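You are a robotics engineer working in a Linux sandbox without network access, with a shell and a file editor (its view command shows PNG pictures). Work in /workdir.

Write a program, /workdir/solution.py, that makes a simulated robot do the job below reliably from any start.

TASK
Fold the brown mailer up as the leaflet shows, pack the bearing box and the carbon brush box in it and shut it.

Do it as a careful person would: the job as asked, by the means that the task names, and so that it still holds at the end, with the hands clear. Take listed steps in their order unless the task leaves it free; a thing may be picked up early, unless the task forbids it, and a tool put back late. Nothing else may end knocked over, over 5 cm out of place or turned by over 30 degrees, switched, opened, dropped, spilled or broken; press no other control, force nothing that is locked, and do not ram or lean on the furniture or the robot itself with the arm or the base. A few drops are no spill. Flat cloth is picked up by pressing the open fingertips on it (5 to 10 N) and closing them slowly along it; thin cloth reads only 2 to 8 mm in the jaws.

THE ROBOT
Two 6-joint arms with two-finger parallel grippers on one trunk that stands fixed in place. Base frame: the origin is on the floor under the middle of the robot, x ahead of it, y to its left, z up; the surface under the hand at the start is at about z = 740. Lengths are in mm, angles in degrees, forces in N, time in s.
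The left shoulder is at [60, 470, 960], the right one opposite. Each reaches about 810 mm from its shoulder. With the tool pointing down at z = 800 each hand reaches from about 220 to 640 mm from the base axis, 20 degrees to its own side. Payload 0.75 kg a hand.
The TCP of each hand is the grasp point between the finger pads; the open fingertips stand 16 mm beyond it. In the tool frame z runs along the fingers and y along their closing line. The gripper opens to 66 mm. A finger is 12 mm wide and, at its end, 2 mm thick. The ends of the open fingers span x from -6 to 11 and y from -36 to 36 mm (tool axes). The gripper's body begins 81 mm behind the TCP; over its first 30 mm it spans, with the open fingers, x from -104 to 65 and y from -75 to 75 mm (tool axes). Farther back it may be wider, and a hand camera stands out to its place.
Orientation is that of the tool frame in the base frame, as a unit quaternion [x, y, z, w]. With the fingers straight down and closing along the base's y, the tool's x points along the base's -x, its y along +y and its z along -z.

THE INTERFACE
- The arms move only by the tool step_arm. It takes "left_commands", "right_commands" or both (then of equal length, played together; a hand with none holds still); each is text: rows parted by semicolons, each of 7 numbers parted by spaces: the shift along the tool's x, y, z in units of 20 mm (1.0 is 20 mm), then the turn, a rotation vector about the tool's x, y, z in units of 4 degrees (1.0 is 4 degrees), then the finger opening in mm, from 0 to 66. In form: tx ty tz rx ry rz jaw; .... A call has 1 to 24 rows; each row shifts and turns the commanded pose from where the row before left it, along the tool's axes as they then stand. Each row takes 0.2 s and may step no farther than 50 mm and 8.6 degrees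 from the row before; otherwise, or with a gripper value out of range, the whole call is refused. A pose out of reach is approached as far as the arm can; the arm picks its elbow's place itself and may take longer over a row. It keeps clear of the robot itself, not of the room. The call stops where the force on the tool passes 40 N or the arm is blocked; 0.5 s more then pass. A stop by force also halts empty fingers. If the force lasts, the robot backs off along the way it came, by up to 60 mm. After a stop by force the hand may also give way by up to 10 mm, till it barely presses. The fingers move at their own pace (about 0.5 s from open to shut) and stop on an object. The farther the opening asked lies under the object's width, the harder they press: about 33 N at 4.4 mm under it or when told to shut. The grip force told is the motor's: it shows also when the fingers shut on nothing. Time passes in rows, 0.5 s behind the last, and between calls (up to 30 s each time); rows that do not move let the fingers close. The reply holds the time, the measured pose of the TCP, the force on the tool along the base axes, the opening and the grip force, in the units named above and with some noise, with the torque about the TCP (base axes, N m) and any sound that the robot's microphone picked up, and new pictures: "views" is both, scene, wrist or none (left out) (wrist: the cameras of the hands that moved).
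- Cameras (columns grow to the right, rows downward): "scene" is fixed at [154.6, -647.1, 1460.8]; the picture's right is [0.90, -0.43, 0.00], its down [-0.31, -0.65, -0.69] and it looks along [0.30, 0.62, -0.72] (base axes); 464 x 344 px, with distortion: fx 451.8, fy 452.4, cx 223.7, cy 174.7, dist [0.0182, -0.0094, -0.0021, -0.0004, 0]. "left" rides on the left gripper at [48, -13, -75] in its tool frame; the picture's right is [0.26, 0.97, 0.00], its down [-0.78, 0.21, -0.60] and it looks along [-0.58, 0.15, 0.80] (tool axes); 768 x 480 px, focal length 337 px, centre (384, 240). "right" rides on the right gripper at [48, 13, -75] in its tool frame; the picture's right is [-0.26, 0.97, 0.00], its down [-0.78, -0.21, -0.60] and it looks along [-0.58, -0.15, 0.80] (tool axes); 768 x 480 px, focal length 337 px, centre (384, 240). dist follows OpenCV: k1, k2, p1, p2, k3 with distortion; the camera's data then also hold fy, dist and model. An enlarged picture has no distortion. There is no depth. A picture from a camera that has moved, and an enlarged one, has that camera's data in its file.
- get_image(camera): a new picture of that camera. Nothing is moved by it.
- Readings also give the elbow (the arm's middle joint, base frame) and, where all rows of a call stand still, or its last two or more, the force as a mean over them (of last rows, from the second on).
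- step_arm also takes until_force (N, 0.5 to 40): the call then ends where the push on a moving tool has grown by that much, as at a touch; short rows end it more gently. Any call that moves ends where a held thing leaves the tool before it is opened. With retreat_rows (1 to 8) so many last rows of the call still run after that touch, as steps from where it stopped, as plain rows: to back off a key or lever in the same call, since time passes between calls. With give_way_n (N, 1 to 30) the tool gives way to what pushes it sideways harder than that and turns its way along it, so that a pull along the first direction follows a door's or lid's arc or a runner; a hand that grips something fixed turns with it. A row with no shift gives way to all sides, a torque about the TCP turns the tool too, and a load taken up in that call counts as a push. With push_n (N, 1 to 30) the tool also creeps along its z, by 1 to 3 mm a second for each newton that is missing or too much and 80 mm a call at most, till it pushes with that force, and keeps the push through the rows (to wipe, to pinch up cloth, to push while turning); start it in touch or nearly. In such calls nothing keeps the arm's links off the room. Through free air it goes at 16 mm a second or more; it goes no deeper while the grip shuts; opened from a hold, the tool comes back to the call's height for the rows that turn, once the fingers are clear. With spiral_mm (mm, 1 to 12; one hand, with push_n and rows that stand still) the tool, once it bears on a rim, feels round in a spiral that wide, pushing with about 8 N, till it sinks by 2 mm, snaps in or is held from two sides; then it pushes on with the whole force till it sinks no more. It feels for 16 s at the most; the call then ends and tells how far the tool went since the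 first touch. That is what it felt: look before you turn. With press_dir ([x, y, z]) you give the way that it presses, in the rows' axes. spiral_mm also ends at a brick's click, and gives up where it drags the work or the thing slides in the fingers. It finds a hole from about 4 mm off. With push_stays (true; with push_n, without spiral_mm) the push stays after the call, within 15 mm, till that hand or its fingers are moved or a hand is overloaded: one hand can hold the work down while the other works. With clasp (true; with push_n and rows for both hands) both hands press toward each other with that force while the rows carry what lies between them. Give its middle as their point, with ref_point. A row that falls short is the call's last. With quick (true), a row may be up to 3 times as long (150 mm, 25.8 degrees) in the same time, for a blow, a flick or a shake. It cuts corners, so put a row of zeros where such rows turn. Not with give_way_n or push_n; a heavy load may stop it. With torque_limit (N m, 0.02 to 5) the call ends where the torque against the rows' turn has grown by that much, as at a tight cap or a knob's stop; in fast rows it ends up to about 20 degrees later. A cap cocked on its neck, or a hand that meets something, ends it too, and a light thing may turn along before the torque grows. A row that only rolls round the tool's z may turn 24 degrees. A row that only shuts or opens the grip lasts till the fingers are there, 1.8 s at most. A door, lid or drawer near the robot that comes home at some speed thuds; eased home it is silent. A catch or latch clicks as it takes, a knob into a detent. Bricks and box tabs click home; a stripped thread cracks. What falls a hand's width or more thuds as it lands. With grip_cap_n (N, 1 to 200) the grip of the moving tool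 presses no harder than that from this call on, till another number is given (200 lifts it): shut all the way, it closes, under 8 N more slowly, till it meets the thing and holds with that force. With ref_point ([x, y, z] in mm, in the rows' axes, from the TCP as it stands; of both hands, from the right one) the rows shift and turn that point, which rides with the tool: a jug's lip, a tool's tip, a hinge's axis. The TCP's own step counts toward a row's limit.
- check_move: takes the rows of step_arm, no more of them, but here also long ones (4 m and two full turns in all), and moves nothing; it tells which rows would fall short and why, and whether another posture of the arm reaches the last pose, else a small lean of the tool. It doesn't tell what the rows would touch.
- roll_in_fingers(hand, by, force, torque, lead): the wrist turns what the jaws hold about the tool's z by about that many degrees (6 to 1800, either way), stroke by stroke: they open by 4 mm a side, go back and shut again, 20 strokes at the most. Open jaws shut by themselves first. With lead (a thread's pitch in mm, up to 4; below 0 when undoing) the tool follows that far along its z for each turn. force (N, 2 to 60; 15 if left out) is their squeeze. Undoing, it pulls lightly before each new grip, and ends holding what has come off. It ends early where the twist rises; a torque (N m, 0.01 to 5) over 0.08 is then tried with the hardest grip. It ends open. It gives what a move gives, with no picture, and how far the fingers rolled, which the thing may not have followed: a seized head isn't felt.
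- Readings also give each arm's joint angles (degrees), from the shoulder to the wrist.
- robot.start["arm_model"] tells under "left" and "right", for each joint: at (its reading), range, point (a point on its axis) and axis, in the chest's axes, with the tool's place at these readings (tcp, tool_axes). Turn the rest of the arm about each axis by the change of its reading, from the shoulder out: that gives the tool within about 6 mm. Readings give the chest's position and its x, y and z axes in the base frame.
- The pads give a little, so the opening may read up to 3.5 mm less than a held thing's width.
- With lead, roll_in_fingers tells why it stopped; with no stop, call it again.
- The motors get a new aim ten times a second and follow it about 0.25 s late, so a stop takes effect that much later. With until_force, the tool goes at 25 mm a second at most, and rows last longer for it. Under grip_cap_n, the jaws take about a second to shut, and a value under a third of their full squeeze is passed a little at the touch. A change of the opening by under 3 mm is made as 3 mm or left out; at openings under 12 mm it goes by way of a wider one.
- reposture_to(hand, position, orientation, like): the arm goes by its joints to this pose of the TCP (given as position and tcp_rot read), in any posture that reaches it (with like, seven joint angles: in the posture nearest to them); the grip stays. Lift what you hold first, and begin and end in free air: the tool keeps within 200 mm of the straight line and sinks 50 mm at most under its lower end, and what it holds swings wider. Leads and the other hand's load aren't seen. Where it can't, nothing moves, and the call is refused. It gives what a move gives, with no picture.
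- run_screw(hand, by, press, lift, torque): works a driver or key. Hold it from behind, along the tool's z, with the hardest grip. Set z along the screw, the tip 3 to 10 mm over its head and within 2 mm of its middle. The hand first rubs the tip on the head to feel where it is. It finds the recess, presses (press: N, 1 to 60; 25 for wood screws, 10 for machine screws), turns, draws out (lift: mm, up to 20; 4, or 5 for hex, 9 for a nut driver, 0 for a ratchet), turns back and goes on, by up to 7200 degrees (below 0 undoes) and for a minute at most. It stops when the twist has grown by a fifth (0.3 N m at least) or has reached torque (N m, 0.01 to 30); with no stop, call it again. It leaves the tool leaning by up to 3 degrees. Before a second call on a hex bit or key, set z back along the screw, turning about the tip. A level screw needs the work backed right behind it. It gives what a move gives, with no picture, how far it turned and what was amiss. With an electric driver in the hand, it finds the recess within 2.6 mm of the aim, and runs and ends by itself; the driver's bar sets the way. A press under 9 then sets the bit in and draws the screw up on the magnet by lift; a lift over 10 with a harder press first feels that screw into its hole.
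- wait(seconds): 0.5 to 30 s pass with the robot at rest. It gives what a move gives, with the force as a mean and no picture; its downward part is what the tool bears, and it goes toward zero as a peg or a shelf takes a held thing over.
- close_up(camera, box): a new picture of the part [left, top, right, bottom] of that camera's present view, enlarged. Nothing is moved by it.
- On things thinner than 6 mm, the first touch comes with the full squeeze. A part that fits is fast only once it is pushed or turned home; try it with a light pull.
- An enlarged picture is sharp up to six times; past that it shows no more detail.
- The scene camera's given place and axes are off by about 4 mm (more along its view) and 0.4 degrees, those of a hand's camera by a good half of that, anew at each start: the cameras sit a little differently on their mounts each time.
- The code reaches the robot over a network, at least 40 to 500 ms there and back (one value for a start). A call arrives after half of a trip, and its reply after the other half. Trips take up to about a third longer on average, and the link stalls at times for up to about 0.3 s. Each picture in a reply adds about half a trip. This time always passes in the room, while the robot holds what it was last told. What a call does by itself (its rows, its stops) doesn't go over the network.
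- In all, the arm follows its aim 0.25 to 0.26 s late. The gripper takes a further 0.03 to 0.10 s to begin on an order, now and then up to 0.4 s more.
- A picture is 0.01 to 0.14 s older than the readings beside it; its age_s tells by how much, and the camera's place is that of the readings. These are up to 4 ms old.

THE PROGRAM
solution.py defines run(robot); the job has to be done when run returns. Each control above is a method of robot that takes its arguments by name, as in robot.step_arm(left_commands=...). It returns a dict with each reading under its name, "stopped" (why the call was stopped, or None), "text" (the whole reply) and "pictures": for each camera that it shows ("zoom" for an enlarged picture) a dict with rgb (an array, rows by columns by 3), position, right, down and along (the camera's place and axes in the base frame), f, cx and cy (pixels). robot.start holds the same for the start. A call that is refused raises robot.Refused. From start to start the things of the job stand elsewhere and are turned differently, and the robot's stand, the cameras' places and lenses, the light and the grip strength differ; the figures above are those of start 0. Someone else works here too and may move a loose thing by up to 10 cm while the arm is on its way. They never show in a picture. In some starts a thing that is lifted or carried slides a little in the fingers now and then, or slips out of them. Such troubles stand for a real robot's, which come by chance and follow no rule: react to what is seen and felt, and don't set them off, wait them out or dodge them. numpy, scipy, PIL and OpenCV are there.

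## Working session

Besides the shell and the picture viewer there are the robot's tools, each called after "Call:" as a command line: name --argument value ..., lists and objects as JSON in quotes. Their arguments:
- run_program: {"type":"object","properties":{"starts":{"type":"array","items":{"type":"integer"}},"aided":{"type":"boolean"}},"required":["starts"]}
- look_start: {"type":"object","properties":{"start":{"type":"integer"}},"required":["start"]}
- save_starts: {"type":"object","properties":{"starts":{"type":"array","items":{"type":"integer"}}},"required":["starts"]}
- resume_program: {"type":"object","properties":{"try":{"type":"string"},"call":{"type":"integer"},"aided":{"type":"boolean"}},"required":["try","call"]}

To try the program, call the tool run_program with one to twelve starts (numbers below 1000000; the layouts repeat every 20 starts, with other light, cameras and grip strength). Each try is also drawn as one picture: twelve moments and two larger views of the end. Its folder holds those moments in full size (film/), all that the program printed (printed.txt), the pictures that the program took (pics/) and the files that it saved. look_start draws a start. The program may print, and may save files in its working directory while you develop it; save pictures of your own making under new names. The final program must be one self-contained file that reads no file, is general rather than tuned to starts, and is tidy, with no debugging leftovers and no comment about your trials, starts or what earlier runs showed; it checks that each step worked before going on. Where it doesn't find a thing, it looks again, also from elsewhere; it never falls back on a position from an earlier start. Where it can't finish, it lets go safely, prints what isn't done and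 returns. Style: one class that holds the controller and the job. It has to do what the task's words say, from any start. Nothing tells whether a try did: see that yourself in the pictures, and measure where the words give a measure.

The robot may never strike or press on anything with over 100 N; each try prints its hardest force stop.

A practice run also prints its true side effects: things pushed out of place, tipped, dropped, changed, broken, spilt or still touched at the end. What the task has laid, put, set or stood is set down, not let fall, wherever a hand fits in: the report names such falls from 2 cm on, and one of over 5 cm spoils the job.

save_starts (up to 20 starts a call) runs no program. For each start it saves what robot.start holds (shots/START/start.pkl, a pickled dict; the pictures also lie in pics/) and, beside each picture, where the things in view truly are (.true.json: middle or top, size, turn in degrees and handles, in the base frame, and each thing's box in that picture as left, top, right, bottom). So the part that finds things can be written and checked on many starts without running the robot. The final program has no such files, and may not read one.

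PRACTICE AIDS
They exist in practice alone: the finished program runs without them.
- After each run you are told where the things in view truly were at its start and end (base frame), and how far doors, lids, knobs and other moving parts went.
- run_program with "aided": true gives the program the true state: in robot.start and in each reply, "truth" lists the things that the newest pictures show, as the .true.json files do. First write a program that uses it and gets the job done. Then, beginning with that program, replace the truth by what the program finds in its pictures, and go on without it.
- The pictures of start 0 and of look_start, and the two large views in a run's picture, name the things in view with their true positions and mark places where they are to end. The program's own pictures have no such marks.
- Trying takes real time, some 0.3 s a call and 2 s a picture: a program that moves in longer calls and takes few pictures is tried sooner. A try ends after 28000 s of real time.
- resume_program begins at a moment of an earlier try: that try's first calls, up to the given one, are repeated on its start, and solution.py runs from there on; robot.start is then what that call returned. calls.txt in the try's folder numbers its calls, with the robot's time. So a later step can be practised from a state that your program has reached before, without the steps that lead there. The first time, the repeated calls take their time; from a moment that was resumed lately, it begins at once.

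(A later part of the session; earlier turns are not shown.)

```bash
cd /workdir; sed -e 's/ rF.*//; s/ r[a-z]*[0-9-]\+//g; s/ lw[0-9-]*//; s/ [LT]-*[0-9]\+//g' runs/073_start3/dev.txt
```

```text
[629] side_wall left lo try0
   peek 641 (1,0,0,24,52) F89 B86 lfe90 lbe88 lo0 lt-0 li19 box (1,-0,-0) tilt 0 lF(-9,-4,4) w66 err(-6,0,-1)
   peek 643 (1,12,8,34,52) F89 B86 lfe90 lbe88 lo6 lt9 li40 box (1,-0,-0) tilt 0 lF(-2,1,-3) w59 err(-2,0,1)
   peek 645 (1,35,14,42,38) F89 B86 lfe90 lbe88 lo26 lt14 li52 box (1,-0,-0) tilt 0 lF(-5,-1,1) w41 err(-3,1,-1)
   peek 647 (1,65,14,44,38) F89 B86 lfe90 lbe88 lo56 lt13 li54 box (1,-0,-0) tilt 0 lF(-6,-3,1) w26 err(-2,1,1)
   peek 649 (1,92,14,44,38) F89 B86 lfe90 lbe89 lo83 lt13 li55 box (2,-1,-0) tilt 0 lF(-5,-2,1) w26 err(-1,1,2)
   peek 652 (-1,60,8,34,16) F89 B86 lfe90 lbe88 lo62 lt3 li35 box (2,-1,-0) tilt 0 lF(-3,-2,-0) w66 err(0,-1,1)
   peek 654 (-1,90,15,42,14) F89 B86 lfe90 lbe90 lo90 lt7 li44 box (2,-1,-0) tilt 0 lF(-5,-3,2) w66 err(0,-2,-1)
   peek 656 (-1,90,45,42,14) F89 B86 lfe90 lbe90 lo90 lt20 li68 box (2,-1,-0) tilt 0 lF(-3,-5,7) w66 err(-1,-2,-0)
   peek 658 (-1,90,75,42,14) F89 B86 lfe89 lbe89 lo83 lt20 li111 box (2,-1,-0) tilt 0 lF(2,-2,8) w66 err(-5,-1,-2)
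   peek 660 (-1,90,90,42,16) F89 B86 lfe89 lbe89 lo87 lt19 li122 box (2,-1,-0) tilt 0 lF(2,-3,10) w66 err(-4,-1,1)
   peek 662 (-1,90,90,50,42) F89 B87 lfe90 lbe89 lo89 lt16 li133 box (2,-1,-0) tilt 0 lF(-3,-2,2) w48 err(-5,-0,-2)
   peek 665 (-1,90,90,72,44) F89 B87 lfe90 lbe90 lo90 lt22 li136 box (0,-1,-0) tilt 0 lF(-0,-3,4) w27 err(0,0,4)
   peek 667 (86,-2,3,0) F89 B87 lfe90 lbe90 lo91 lt46 li127 box (1,-1,-0) tilt 0 lF(-0,3,2) w12 err(-1,2,4)
   peek 669 (89,10,3,-2) F89 B87 lfe90 lbe90 lo90 lt53 li123 box (1,-0,-0) tilt 0 lF(7,6,0) w11 err(2,2,3)
   peek 671 (90,-4,3,10) F89 B87 lfe90 lbe90 lo90 lt60 li120 box (-1,-2,-0) tilt 0 lF(-5,-3,11) w8 err(-0,-0,2)
   peek 673 (90,-4,3,16) F89 B87 lfe90 lbe90 lo90 lt60 li120 box (-1,-2,-0) tilt 0 lF(1,2,19) w8 err(-1,-0,2)
   peek 675 (90,0,30,0) F89 B87 lfe90 lbe90 lo90 lt46 li118 box (-1,-2,-0) tilt 0 lF(5,3,-2) w31 err(1,-2,-2)
  look 687 t963 (381,-10,-88) off(-0.3,-0.0,0.6) lo52/52 lt17/31 li171/77
cpu 1 time 963.3 calls 687
```

```bash
cd /workdir && wc -l src/*.py
```

```text
  274 src/1_head.py
  172 src/2_see.py
  314 src/3_arms.py
  135 src/4_sight.py
  499 src/5_job.py
  101 src/dev_hooks.py
 1495 total
```

```bash
cd /workdir && cat src/1_head.py src/2_see.py
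```

```text
"""Folds the brown mailer, packs the bearing box and the carbon brush box in it and shuts it.

Lengths are in mm, angles in degrees, forces in N. The mailer's frame has its origin under the middle of its floor,
X along its long side and Y toward its lid. Moves at the mailer are written for the right hand and mirrored for the left.
"""
import re
from contextlib import suppress
from functools import partial
from itertools import product

import cv2
import numpy as np
from scipy import ndimage

HANDS = ("left", "right")
OTHER = dict(left="right", right="left")
SIDE = dict(left=-1, right=1)
EX, EY, EZ = np.eye(3)
NO_FORCE = np.zeros(3)
TABLE = 740.0
# The edge of the robot's own stand (x and z).
STAND = 178.0, 833.0


class Failed(Exception):
    """Something did not go as meant."""


# -------------------------------------------------------------------- geometry

def vec(*values):
    return np.array(values, float)


def unit(v):
    return np.asarray(v, float) / np.linalg.norm(v)


def cos_sin(degrees):
    return np.cos(np.radians(degrees)), np.sin(np.radians(degrees))


def wrap(degrees):
    return (degrees + 180) % 360 - 180


def angle_from(a, b, axis):
    return np.degrees(np.arctan2(np.cross(a, b) @ axis, a @ b))


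def turn(degrees):
    """Rotation matrix of a rotation vector."""
    return cv2.Rodrigues(np.radians(np.asarray(degrees, float)))[0]


def turn_of(R):
    """Rotation vector of a rotation matrix."""
    if np.trace(R) > 2.9:
        w = vec(R[2, 1] - R[1, 2], R[0, 2] - R[2, 0], R[1, 0] - R[0, 1]) / 2
        s = np.linalg.norm(w)
        return np.degrees(w * (np.arcsin(s) / s if s > 1e-9 else 1))
    return np.degrees(cv2.Rodrigues(np.ascontiguousarray(R))[0].ravel())


def square(M):
    u, _, v = np.linalg.svd(np.asarray(M, float))
    return u @ v


def from_quaternion(q):
    q = unit(q) * (1 if q[3] >= 0 else -1)
    s = np.linalg.norm(q[:3])
    return turn(q[:3] / max(s, 1e-12) * np.degrees(2 * np.arctan2(s, q[3])))


def to_quaternion(R):
    w = np.radians(turn_of(R))
    a = np.linalg.norm(w)
    return np.r_[w / max(a, 1e-12) * np.sin(a / 2), np.cos(a / 2)]


def frame(R=np.eye(3), p=(0, 0, 0)):
    T = np.eye(4)
    T[:3, :3], T[:3, 3] = R, p
    return T


def on_bench(x, y, yaw):
    return frame(turn(EZ * yaw), (x, y, TABLE))


def place_of(T):
    return T[0, 3], T[1, 3], np.degrees(np.arctan2(T[1, 0], T[0, 0]))


def nudge(x):
    """Frame of a shift x[:3] and a turn x[3:6]."""
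    return frame(turn(x[3:6]), x[:3])


def offset_of(T):
    return np.r_[T[:3, 3], turn_of(T[:3, :3])]


def inverse(T):
    return frame(T[:3, :3].T, -T[:3, :3].T @ T[:3, 3])


def apply(T, points):
    return np.asarray(points, float) @ T[:3, :3].T + T[:3, 3]


def about(axis, point, degrees):
    R = turn(axis * degrees)
    return frame(R, point - R @ point)


def blend(A, B, f):
    return frame(A[:3, :3] @ turn(f * turn_of(A[:3, :3].T @ B[:3, :3])), A[:3, 3] + f * (B[:3, 3] - A[:3, 3]))


def near(A, B, mm, degrees):
    gap = offset_of(inverse(A) @ B)
    return np.linalg.norm(gap[:3] / mm) < 1 and np.linalg.norm(gap[3:]) < degrees


def heading(azimuth, tilt):
    """Direction that leans by tilt from straight down toward azimuth."""
    (c, s), (down, out) = cos_sin(azimuth), cos_sin(tilt)
    return vec(out * c, out * s, -down)


def lean(azimuth, tilt):
    """Way of the fingers when the wrist lies toward azimuth from their tips, tilt from straight above."""
    return heading(azimuth + 180, tilt)


def aim(z, x):
    """Axes with z as given and x as near as can be to the one given."""
    y = unit(np.cross(z, x))
    return np.stack([np.cross(y, unit(z)), y, unit(z)], 1)


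def above(waypoint, up, back=0):
    """The waypoint raised, and drawn back along the fingers, without its push."""
    return frame(p=up * EZ) @ waypoint[0] @ frame(p=-back * EZ), waypoint[1], NO_FORCE


def looking(hand, eye, target, up):
    """Waypoint from which the hand's camera, at eye and on top, sees the target between the open fingertips."""
    mount = MOUNT[hand][:3, 3]
    R = aim(np.subtract(target, eye), up) @ aim(TIP - mount, EX).T
    return frame(R, eye - R @ mount), 66, NO_FORCE


def keys_from(keys, start):
    """The rows from where their first number passes start, led by a row for that place."""
    first = [np.interp(start, [key[0] for key in keys], column) for column in zip(*keys)]
    return [(start, *first[1:])] + [key for key in keys if key[0] > start + 3]


# -------------------------------------------------------------------- the gripper and the arms

JOINTS = [0, 1, 3, 4, 5, 6]
TIP = vec(5, 0, 16)
WRIST = vec(0, 0, -184)
# The gripper as blocks in the tool's frame (x, y and z from and to): fingers, rail, two cameras and wrist.
BLOCKS = np.array([(-8, 16, -40, 40, -10, 16), (-27, 29, -60, 60, -72, -10), (-30, 30, -75, 75, -103, -72),
                   (38, 65, -28, 28, -98, -68), (-118, -30, -21, 21, -140, -90), (-35, 35, -38, 38, -215, -103)], float)
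SHELL = np.array([(x, y, z) for b in BLOCKS
                  for x in np.linspace(*b[:2], 3) for y in np.linspace(*b[2:4], 4) for z in np.linspace(*b[4:], 3)])
BODY = SHELL[72:180]
MOUNT = {hand: frame(aim([-0.5777, -0.1548 * s, 0.8014], [-0.2588 * s, 0.9659, 0]), [47.6, 12.8 * s, -74.5])
         for hand, s in SIDE.items()}
# Spread of an arm's errors: joint zeros, foot, camera mount, length of upper arm and forearm.
ARM_SPREAD = np.r_[1.5, 1.0, 1.0, 3, 3, 3, 4, 4, 4, 0.5, 0.5, 0.5, 3, 3, 3, 0.25, 0.25, 0.25, 1.5, 1.5]
# How far each joint sags and how far its friction holds it back: unloaded, and for each N m of load.
SAG = np.array([[0, 0.135, 0, 0, 0, -0.1], [0, 0.136, 0.074, 0.54, 0.26, 3.7]])
FRICTION = np.array([[0.19, 0.546, 0.46, 0.2, 0.23, 0.23], [0, 0.066, 0, 0, 0.08, 0]])
# Stiffness of the joints, N m a degree.
STIFFNESS = np.radians([130.0, 265.0, 250.0, 60.0, 115.0, 30.0])
# The force reading, friction included, that a push is kept under.
MOST_READING = 36.0
# From where the right camera views the blank to calibrate its arm: the eye, the spot that it sees from the blank's
# middle, and the azimuth of the picture's top.
VANTAGES = [((450, -300, 290), (-30, -90), 135), ((230, -270, 170), (-30, 0), 165), ((340, -40, 170), (90, -30), -165),
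            ((260, -50, 190), (90, -90), -60), ((270, -210, 170), (90, -90), -30), ((280, 70, 290), (90, -30), 30),
            ((400, 10, 160), (-30, 0), 30), ((450, -260, 150), (-30, 0), -75)]


# -------------------------------------------------------------------- the things

BOARD = 3.0
# The right half of the blank: for each panel the one it hangs on, a point of its crease, the way it lies from there,
# and its outline.
HALF_BLANK = {
    "floor": (None, (0, 0), (0, 0), [(93.2, -56.5), (93.2, 56.5)]),
    "front": ("floor", (0, -56.5), (0, -1), [(2, -100.7), (7.6, -103.8), (10.8, -111.4), (90, -111.4), (90, -56.5)]),
    "back": ("floor", (0, 56.5), (0, 1), [(90, 56.5), (90, 111.7)]),
    "lid": ("back", (0, 111.7), (0, 1), [(82, 111.7), (82, 221.1)]),
    "tuck": ("lid", (0, 221.1), (0, 1), [(77.3, 221.1), (77.3, 247.5), (75.6, 256), (70.8, 263), (63.7, 267.8), (55.3, 269.8)]),
    "wing": ("lid", (82, 0), (1, 0), [(82, 114.3), (89, 115.3), (96, 118.5), (104, 125.5), (114, 137), (127.5, 160.5),
                                      (127.5, 198), (82, 214.5)]),
    "front ear": ("front", (90, 0), (1, 0), [(90, -109), (116.5, -107.5), (142, -93.5), (142, -63.5), (138, -59.6), (90, -59.6)]),
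    "back ear": ("back", (90, 0), (1, 0), [(90, 59.6), (138, 59.6), (142, 63.5), (142, 93.5), (116.5, 107.5), (90, 109)]),
    "outer": ("floor", (93.2, 0), (1, 0), [(93.2, -57.7), (148.3, -57.7), (148.3, 57.7), (93.2, 57.7)]),
    "top": ("outer", (148.3, 0), (1, 0), [(148.3, -54), (155.1, -53.6), (155.1, 53.6), (148.3, 54)]),
    "inner": ("top", (155.1, 0), (1, 0), [(155.1, -53.6), (207.4, -50.7), (207.4, -41), (210.2, -40), (210.2, -20), (207.4, -19),
                                          (207.4, 19), (210.2, 20), (210.2, 40), (207.4, 41), (207.4, 50.7), (155.1, 53.6)]),
}


def blank_panels():
    """All panels by name, each after the one it hangs on: (parent, point of the crease, its axis, outline)."""
    panels = {}
    for name, (parent, point, way, outline) in HALF_BLANK.items():
        right = np.array([(x, y, 0.63 * BOARD) for x, y in outline])
        left = (right * (-1, 1, 1))[::-1]
        if not way[0]:
            panels[name] = parent, vec(*point, BOARD / 2), np.cross((*way, 0), EZ), np.r_[right, left]
            continue
        for hand, corners in zip(HANDS, (left, right)):
            panels[f"{hand} {name}"] = (parent if parent in panels else f"{hand} {parent}",
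                                        vec(SIDE[hand] * point[0], 0, BOARD / 2), -SIDE[hand] * EY, corners)
    return panels


def make_shape(panels, thickness, colour):
    """A thing of hinged slabs, with its corners, points along its edges and points all over it, each led by its slab's number."""
    names, corners, edges, spots = list(panels), [], [], []
    carries = np.eye(len(names))
    for k, (parent, _, _, outline) in enumerate(panels.values()):
        if parent:
            carries[k] += carries[names.index(parent)]
        middle = outline.mean(0)
        for a, b in zip(outline, np.roll(outline, -1, 0)):
            length = np.linalg.norm(b - a)
            n = max(1, int(length / 4))
            corners.append((k, *a))
            edges += [(k, *(a + (b - a) * (i + 0.5) / n), *unit(b - a)) for i in range(n)]
            spots += [(k, *(middle + (p - middle) * f)) for p in np.linspace(a, b, int(length / 22) + 2)[1:] for f in (0.5, 1)]
    return dict(panels=panels, thickness=thickness, colour=colour, carries=carries,
                corners=np.array(corners), edges=np.array(edges), spots=np.array(spots))


def small_box(width, length, height, colour):
    outline = np.array([(x * width, y * length, height) for x, y in ((1, -1), (1, 1), (-1, 1), (-1, -1))]) / 2
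    return make_shape({"body": (None, np.zeros(3), np.zeros(3), outline)}, height, colour) | dict(size=vec(width, length, height))


MAILER = make_shape(blank_panels(), BOARD, "brown")
# For each small box its shape, the hand on whose side it lies and its place on the mailer's floor.
GOODS = {"bearing box": (small_box(52, 52, 18, "blue"), "left", (-27, 3)),
         "carbon brush box": (small_box(42, 85, 17, "orange"), "right", (34, 4))}


def fold(angles, shape=MAILER):
    """For each panel, the frame that takes it from the flat blank to where these angles of the creases put it."""
    frames = {}
    for name, (parent, point, axis, _) in shape["panels"].items():
        frames[name] = frames[parent] @ about(axis, point, angles.get(name, 0.0)) if parent else np.eye(4)
    return frames


def placed(frames, rows):
    """The points in rows, each moved by the frame whose number leads its row."""
    T = np.array(list(frames))[rows[:, 0].astype(int)]
    return np.einsum("nij,nj->ni", T[:, :3, :3], rows[:, 1:4]) + T[:, :3, 3]


def surface(angles):
    return placed(fold(angles).values(), MAILER["spots"])


# -------------------------------------------------------------------- pictures

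def project(view, points):
    d = (np.asarray(points, float) - view["eye"][:3, 3]) @ view["eye"][:3, :3]
    z = np.maximum(d[..., 2], 15.0)
    x, y = d[..., 0] / z, d[..., 1] / z
    if view.get("dist") is not None and len(view["dist"]) == 5:
        k1, k2, p1, p2, k3 = view["dist"]
        r = np.minimum(x * x + y * y, 2.0)
        s = 1 + r * (k1 + r * (k2 + r * k3))
        x, y = x * s + 2 * p1 * x * y + p2 * (r + 2 * x * x), y * s + p1 * (r + 2 * y * y) + 2 * p2 * x * y
    return np.stack([view["cx"] + view["f"] * x, view["cy"] + view.get("fy", view["f"]) * y], -1)


def sample(image, uv, outside=0.0):
    return ndimage.map_coordinates(image, [uv[..., 1], uv[..., 0]], order=1, cval=outside)


def bench_grid(step, height=0):
    """Points all over the part of the bench that the hands can reach."""
    return np.stack(np.meshgrid(np.arange(210, 621, step), np.arange(-560, 561, step), TABLE + height, indexing="ij"), -1)[:, :, 0]


def colours_at(view, points):
    return np.stack([sample(view["rgb"][..., k], project(view, points)) for k in range(3)], 1)


def bench_colour(view):
    """Colour of the grey bench in a camera's picture: the cooler of the two that make up the middle of the bench."""
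    points = bench_grid(6).reshape(-1, 3)
    colours = colours_at(view, points[np.abs(points[:, 1]) < 270])
    colours = colours[colours.max(1) > 0.45 * np.percentile(colours.max(1), 95)]
    warmth = np.log((colours[:, 0] + 5) / (colours[:, 2] + 5))
    card = np.percentile(warmth, 85)
    return np.median(colours[np.abs(warmth - card + 0.47) < 0.15], 0)


def cluttered(views, points):
    """The share of these points of the bench that none of the views shows to be bare."""
    colours = np.array([np.log((colours_at(view, points) + 6) / (view["grey"] + 6)) for view in views])
    return ((np.ptp(colours, axis=2) > 0.12) | (colours.mean(2) < -0.8)).all(0).sum() / max(len(points), 1)


def tint(view, colour):
    """Adds to the view how far each pixel has that colour, where that can't be told, and a small picture of votes.

    The small boxes' colours are taken against their surroundings, and their labels and glare count as paint too."""
    def stands_out(values):
        small = cv2.resize(np.clip(128 + 80 * (values - values.mean()), 0, 255).astype(np.uint8), None, fx=0.25, fy=0.25)
        ground = cv2.medianBlur(small, 2 * int(13 * view["f"] / (view["eye"][2, 3] - TABLE)) + 1)
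        return values - values.mean() - (cv2.resize(ground, values.shape[::-1]) - 128.0) / 80

    if colour not in view:
        rgb = cv2.GaussianBlur(view["rgb"], (0, 0), 0.8) * (view["grey"].mean() / view["grey"]).astype(np.float32)
        red, green, blue = np.log(rgb + 6).transpose(2, 0, 1)
        light = rgb.max(2) / np.percentile(rgb[::4, ::4].max(2), 85)
        if colour == "brown":
            hue = paint = np.clip((red - blue - 0.06) / 0.42, 0, 1)
        else:
            yellow = np.maximum(green - blue - 2.5 * np.maximum(red - green, 0), 0)
            hue = np.clip((stands_out(red - green) - yellow - 0.05) / 0.28 if colour == "orange" else (blue - red - 0.1) / 0.55, 0, 1)
            paint = np.clip(hue + np.clip((stands_out(blue) - 0.12) / 0.35, 0, 1), 0, 1)
        dark = (light < 0.2) | (light < 0.42) & (np.abs(red - blue) < 0.4)
        dark = cv2.morphologyEx(dark.astype(np.uint8), cv2.MORPH_OPEN, np.ones((5, 5)))
        view[colour] = dict(hue=hue, paint=paint, hidden=cv2.dilate(dark, np.ones((7, 7))).astype(np.float32),
                            votes=cv2.resize(np.where(dark, 0, 2 * paint - 1), None, fx=0.25, fy=0.25, interpolation=cv2.INTER_AREA))
    return view[colour]


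def shadow(view, shape, frames, scale):
    """Mask of where the thing shows in the picture, at that scale."""
    mask = np.zeros(np.round(np.array(view["rgb"].shape[:2]) * scale).astype(int), np.uint8)
    slabs = shape["corners"][:, 0].astype(int)
    middle, half = placed(frames, shape["corners"]), frames[slabs, :3, 2] * shape["thickness"] / 2
    corners = np.round(((project(view, np.r_[middle + half, middle - half]) + 0.5) * scale - 0.5) * 8).astype(np.int32)
    for face in np.split(corners, np.flatnonzero(np.diff(np.r_[slabs, slabs + len(frames)])) + 1):
        cv2.fillPoly(mask, [face], 1, shift=3)
    return mask


def contour(view, shape, frames):
    """The points of the thing's edges that stand out against the background: slab, place, pixel and outward normal."""
    slabs = shape["edges"][:, 0].astype(int)
    middle, turns = placed(frames, shape["edges"]), frames[slabs, :3, :3]
    along = project(view, middle + np.einsum("nij,nj->ni", turns, shape["edges"][:, 4:])) - project(view, middle)
    across = along[:, ::-1] * (1, -1) / (np.linalg.norm(along, axis=1, keepdims=True) + 1e-9)
    half = turns[:, :, 2] * shape["thickness"] / 2
    half *= np.sign(((project(view, middle + half) - project(view, middle)) * across).sum(1))[:, None]
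    slabs, points, normals = np.r_[slabs, slabs], np.r_[middle + half, middle - half], np.r_[across, -across]
    uv, mask, hidden = project(view, points), shadow(view, shape, frames, 2), tint(view, shape["colour"])["hidden"]
    blocked = sum(sample(mask, 2 * (uv + d * normals) + 0.5, 1) + sample(hidden, uv + (d - 2) * normals, 1) for d in (1, 4))
    return [values[blocked == 0] for values in (slabs, points, uv, normals)]


def edge_gaps(paint, uv, normals, reach):
    """How far along each normal the colour ends, and whether it clearly does."""
    steps = np.arange(-reach - 1, reach + 1.01, 0.5)
    profile = sample(paint, uv[:, None] + steps[:, None] * normals[:, None])
    fall, steps = profile[:, :-4] - profile[:, 4:], steps[2:-2]
    best = (fall * (1 - 0.4 * np.abs(steps) / reach)).argmax(1)
    peak = np.maximum(fall - 0.5 * fall[np.arange(len(uv)), best, None], 0) * (np.abs(steps - steps[best, None]) < 2.1)
    return peak @ steps / (peak.sum(1) + 1e-9), peak.max(1, initial=0) > 0.08


def locate(shape, views, pose, spread, angles=None, pivot=None, search=True):
    """Fits a thing to pictures, first by its area and then by its edges.

    spread tells how far off the guess may be: shift and turn about the pivot, then each crease. Gives the pose, the
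    angles, the share of the edges that were found in their place, and the information on the pose."""
    names = list(shape["panels"])
    pivot = pose if pivot is None else pivot
    guess = np.r_[np.zeros(6), [(angles or {}).get(name, 0.0) for name in names]]
    spread = np.r_[spread, np.zeros(len(guess) - len(spread))] + 1e-3
    x = guess.copy()

    def frames_of(x):
        return pivot @ nudge(x) @ inverse(pivot) @ pose @ np.array(list(fold(dict(zip(names, x[6:])), shape).values()))

    def score(x):
        frames = frames_of(x)
        votes = sum((tint(view, shape["colour"])["votes"] * shadow(view, shape, frames, 0.25)).sum() for view in views)
        return votes - np.abs((x - guess) / spread) @ np.where(np.arange(len(x)) < 6, 1.5, 6)

    best = score(x)
    for part, count in ((0.5, 5), (0.5, 5), (0.25, 2), (0.12, 1), (0.12, 1), (0.06, 1)) if search else ():
        for step in np.diag(part * spread)[spread > 2.5]:
            best, x = max([(best, x)] + [(score(x + k * step), x + k * step) for k in range(-count, count + 1) if k],
                          key=lambda found: found[0])

    hinges = np.array([(k, *point, *axis) for k, (_, point, axis, _) in enumerate(shape["panels"].values())])
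    for reach in (12, 9, 6, 4, 3, 2.5) if search else (5, 4, 3, 2.5):
        frames, base = frames_of(x), pivot @ nudge(x)
        hinge_points, hinge_axes = placed(frames, hinges), np.einsum("nij,nj->ni", frames[:, :3, :3], hinges[:, 4:])
        rows, gaps, found = [], [], []
        for view in views:
            slabs, points, uv, normals = contour(view, shape, frames)
            slope = np.stack([((project(view, points + e) - uv) * normals).sum(1) for e in np.eye(3)], 1)
            swing = (np.cross(points[:, None] - hinge_points, slope[:, None]) * hinge_axes).sum(2) * shape["carries"][slabs]
            rows.append(np.c_[slope @ pivot[:3, :3], np.radians(np.c_[np.cross(points - base[:3, 3], slope) @ pivot[:3, :3], swing])])
            gap, clear = edge_gaps(view[shape["colour"]]["paint"], uv, normals, reach)
            gaps.append(gap)
            found.append(clear)
        J, gaps, found = np.concatenate(rows), np.concatenate(gaps), np.concatenate(found)
        misses = gaps
        for _ in range(4):
            weights = found / (1 + (4 * misses / reach) ** 2)
            information = J.T @ (J * weights[:, None]) + np.diag(spread ** -2.0)
            step = np.linalg.solve(information, J.T @ (weights * gaps) + (guess - x) / spread ** 2)
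            misses = gaps - J @ step
        x = x + step
    share = (found & (np.abs(misses) < 1.5)).sum() / max(len(found), 0.05 * len(shape["edges"]), 20)
    return frames_of(x)[0], dict(zip(names, x[6:])), share, information[:6, :6]


def spot(shape, view, height, guess=None):
    """Finds a small box that lies at that height over the bench by its coloured rim, near the guess if there is one."""
    width, length, top = shape["size"]
    grid = bench_grid(2, height + top)
    hue = sample(tint(view, shape["colour"])["hue"], project(view, grid))
    weight = 1 if guess is None else 3.3 * (np.linalg.norm((grid - guess[:3, 3])[..., :2], axis=2) < 24)
    patch = np.stack(np.mgrid[-70:71:2, -70:71:2], -1)
    found = []
    for yaw in range(0, 90 if width == length else 180, 10):
        out = (np.abs(patch @ turn(EZ * yaw)[:2, :2]) - (width / 2, length / 2)).max(2)
        zones = (np.abs(out + 1.5) < 1.6, 1), (np.abs(out - 13) < 4, -1), (out < -12, -0.4)
        match = weight * cv2.filter2D(hue, -1, sum(sign * zone / zone.sum() for zone, sign in zones))
        found.append((match.max(), *grid.reshape(-1, 3)[match.argmax(), :2], yaw))
    match, *place = max(found)
    pose, _, share, _ = locate(shape, [view], frame(p=EZ * height) @ on_bench(*place), [4, 4, 0, 0, 0, 6], search=False)
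    return pose if match > 0.4 and share > (0.6 if guess is None else 0.42) else None
```

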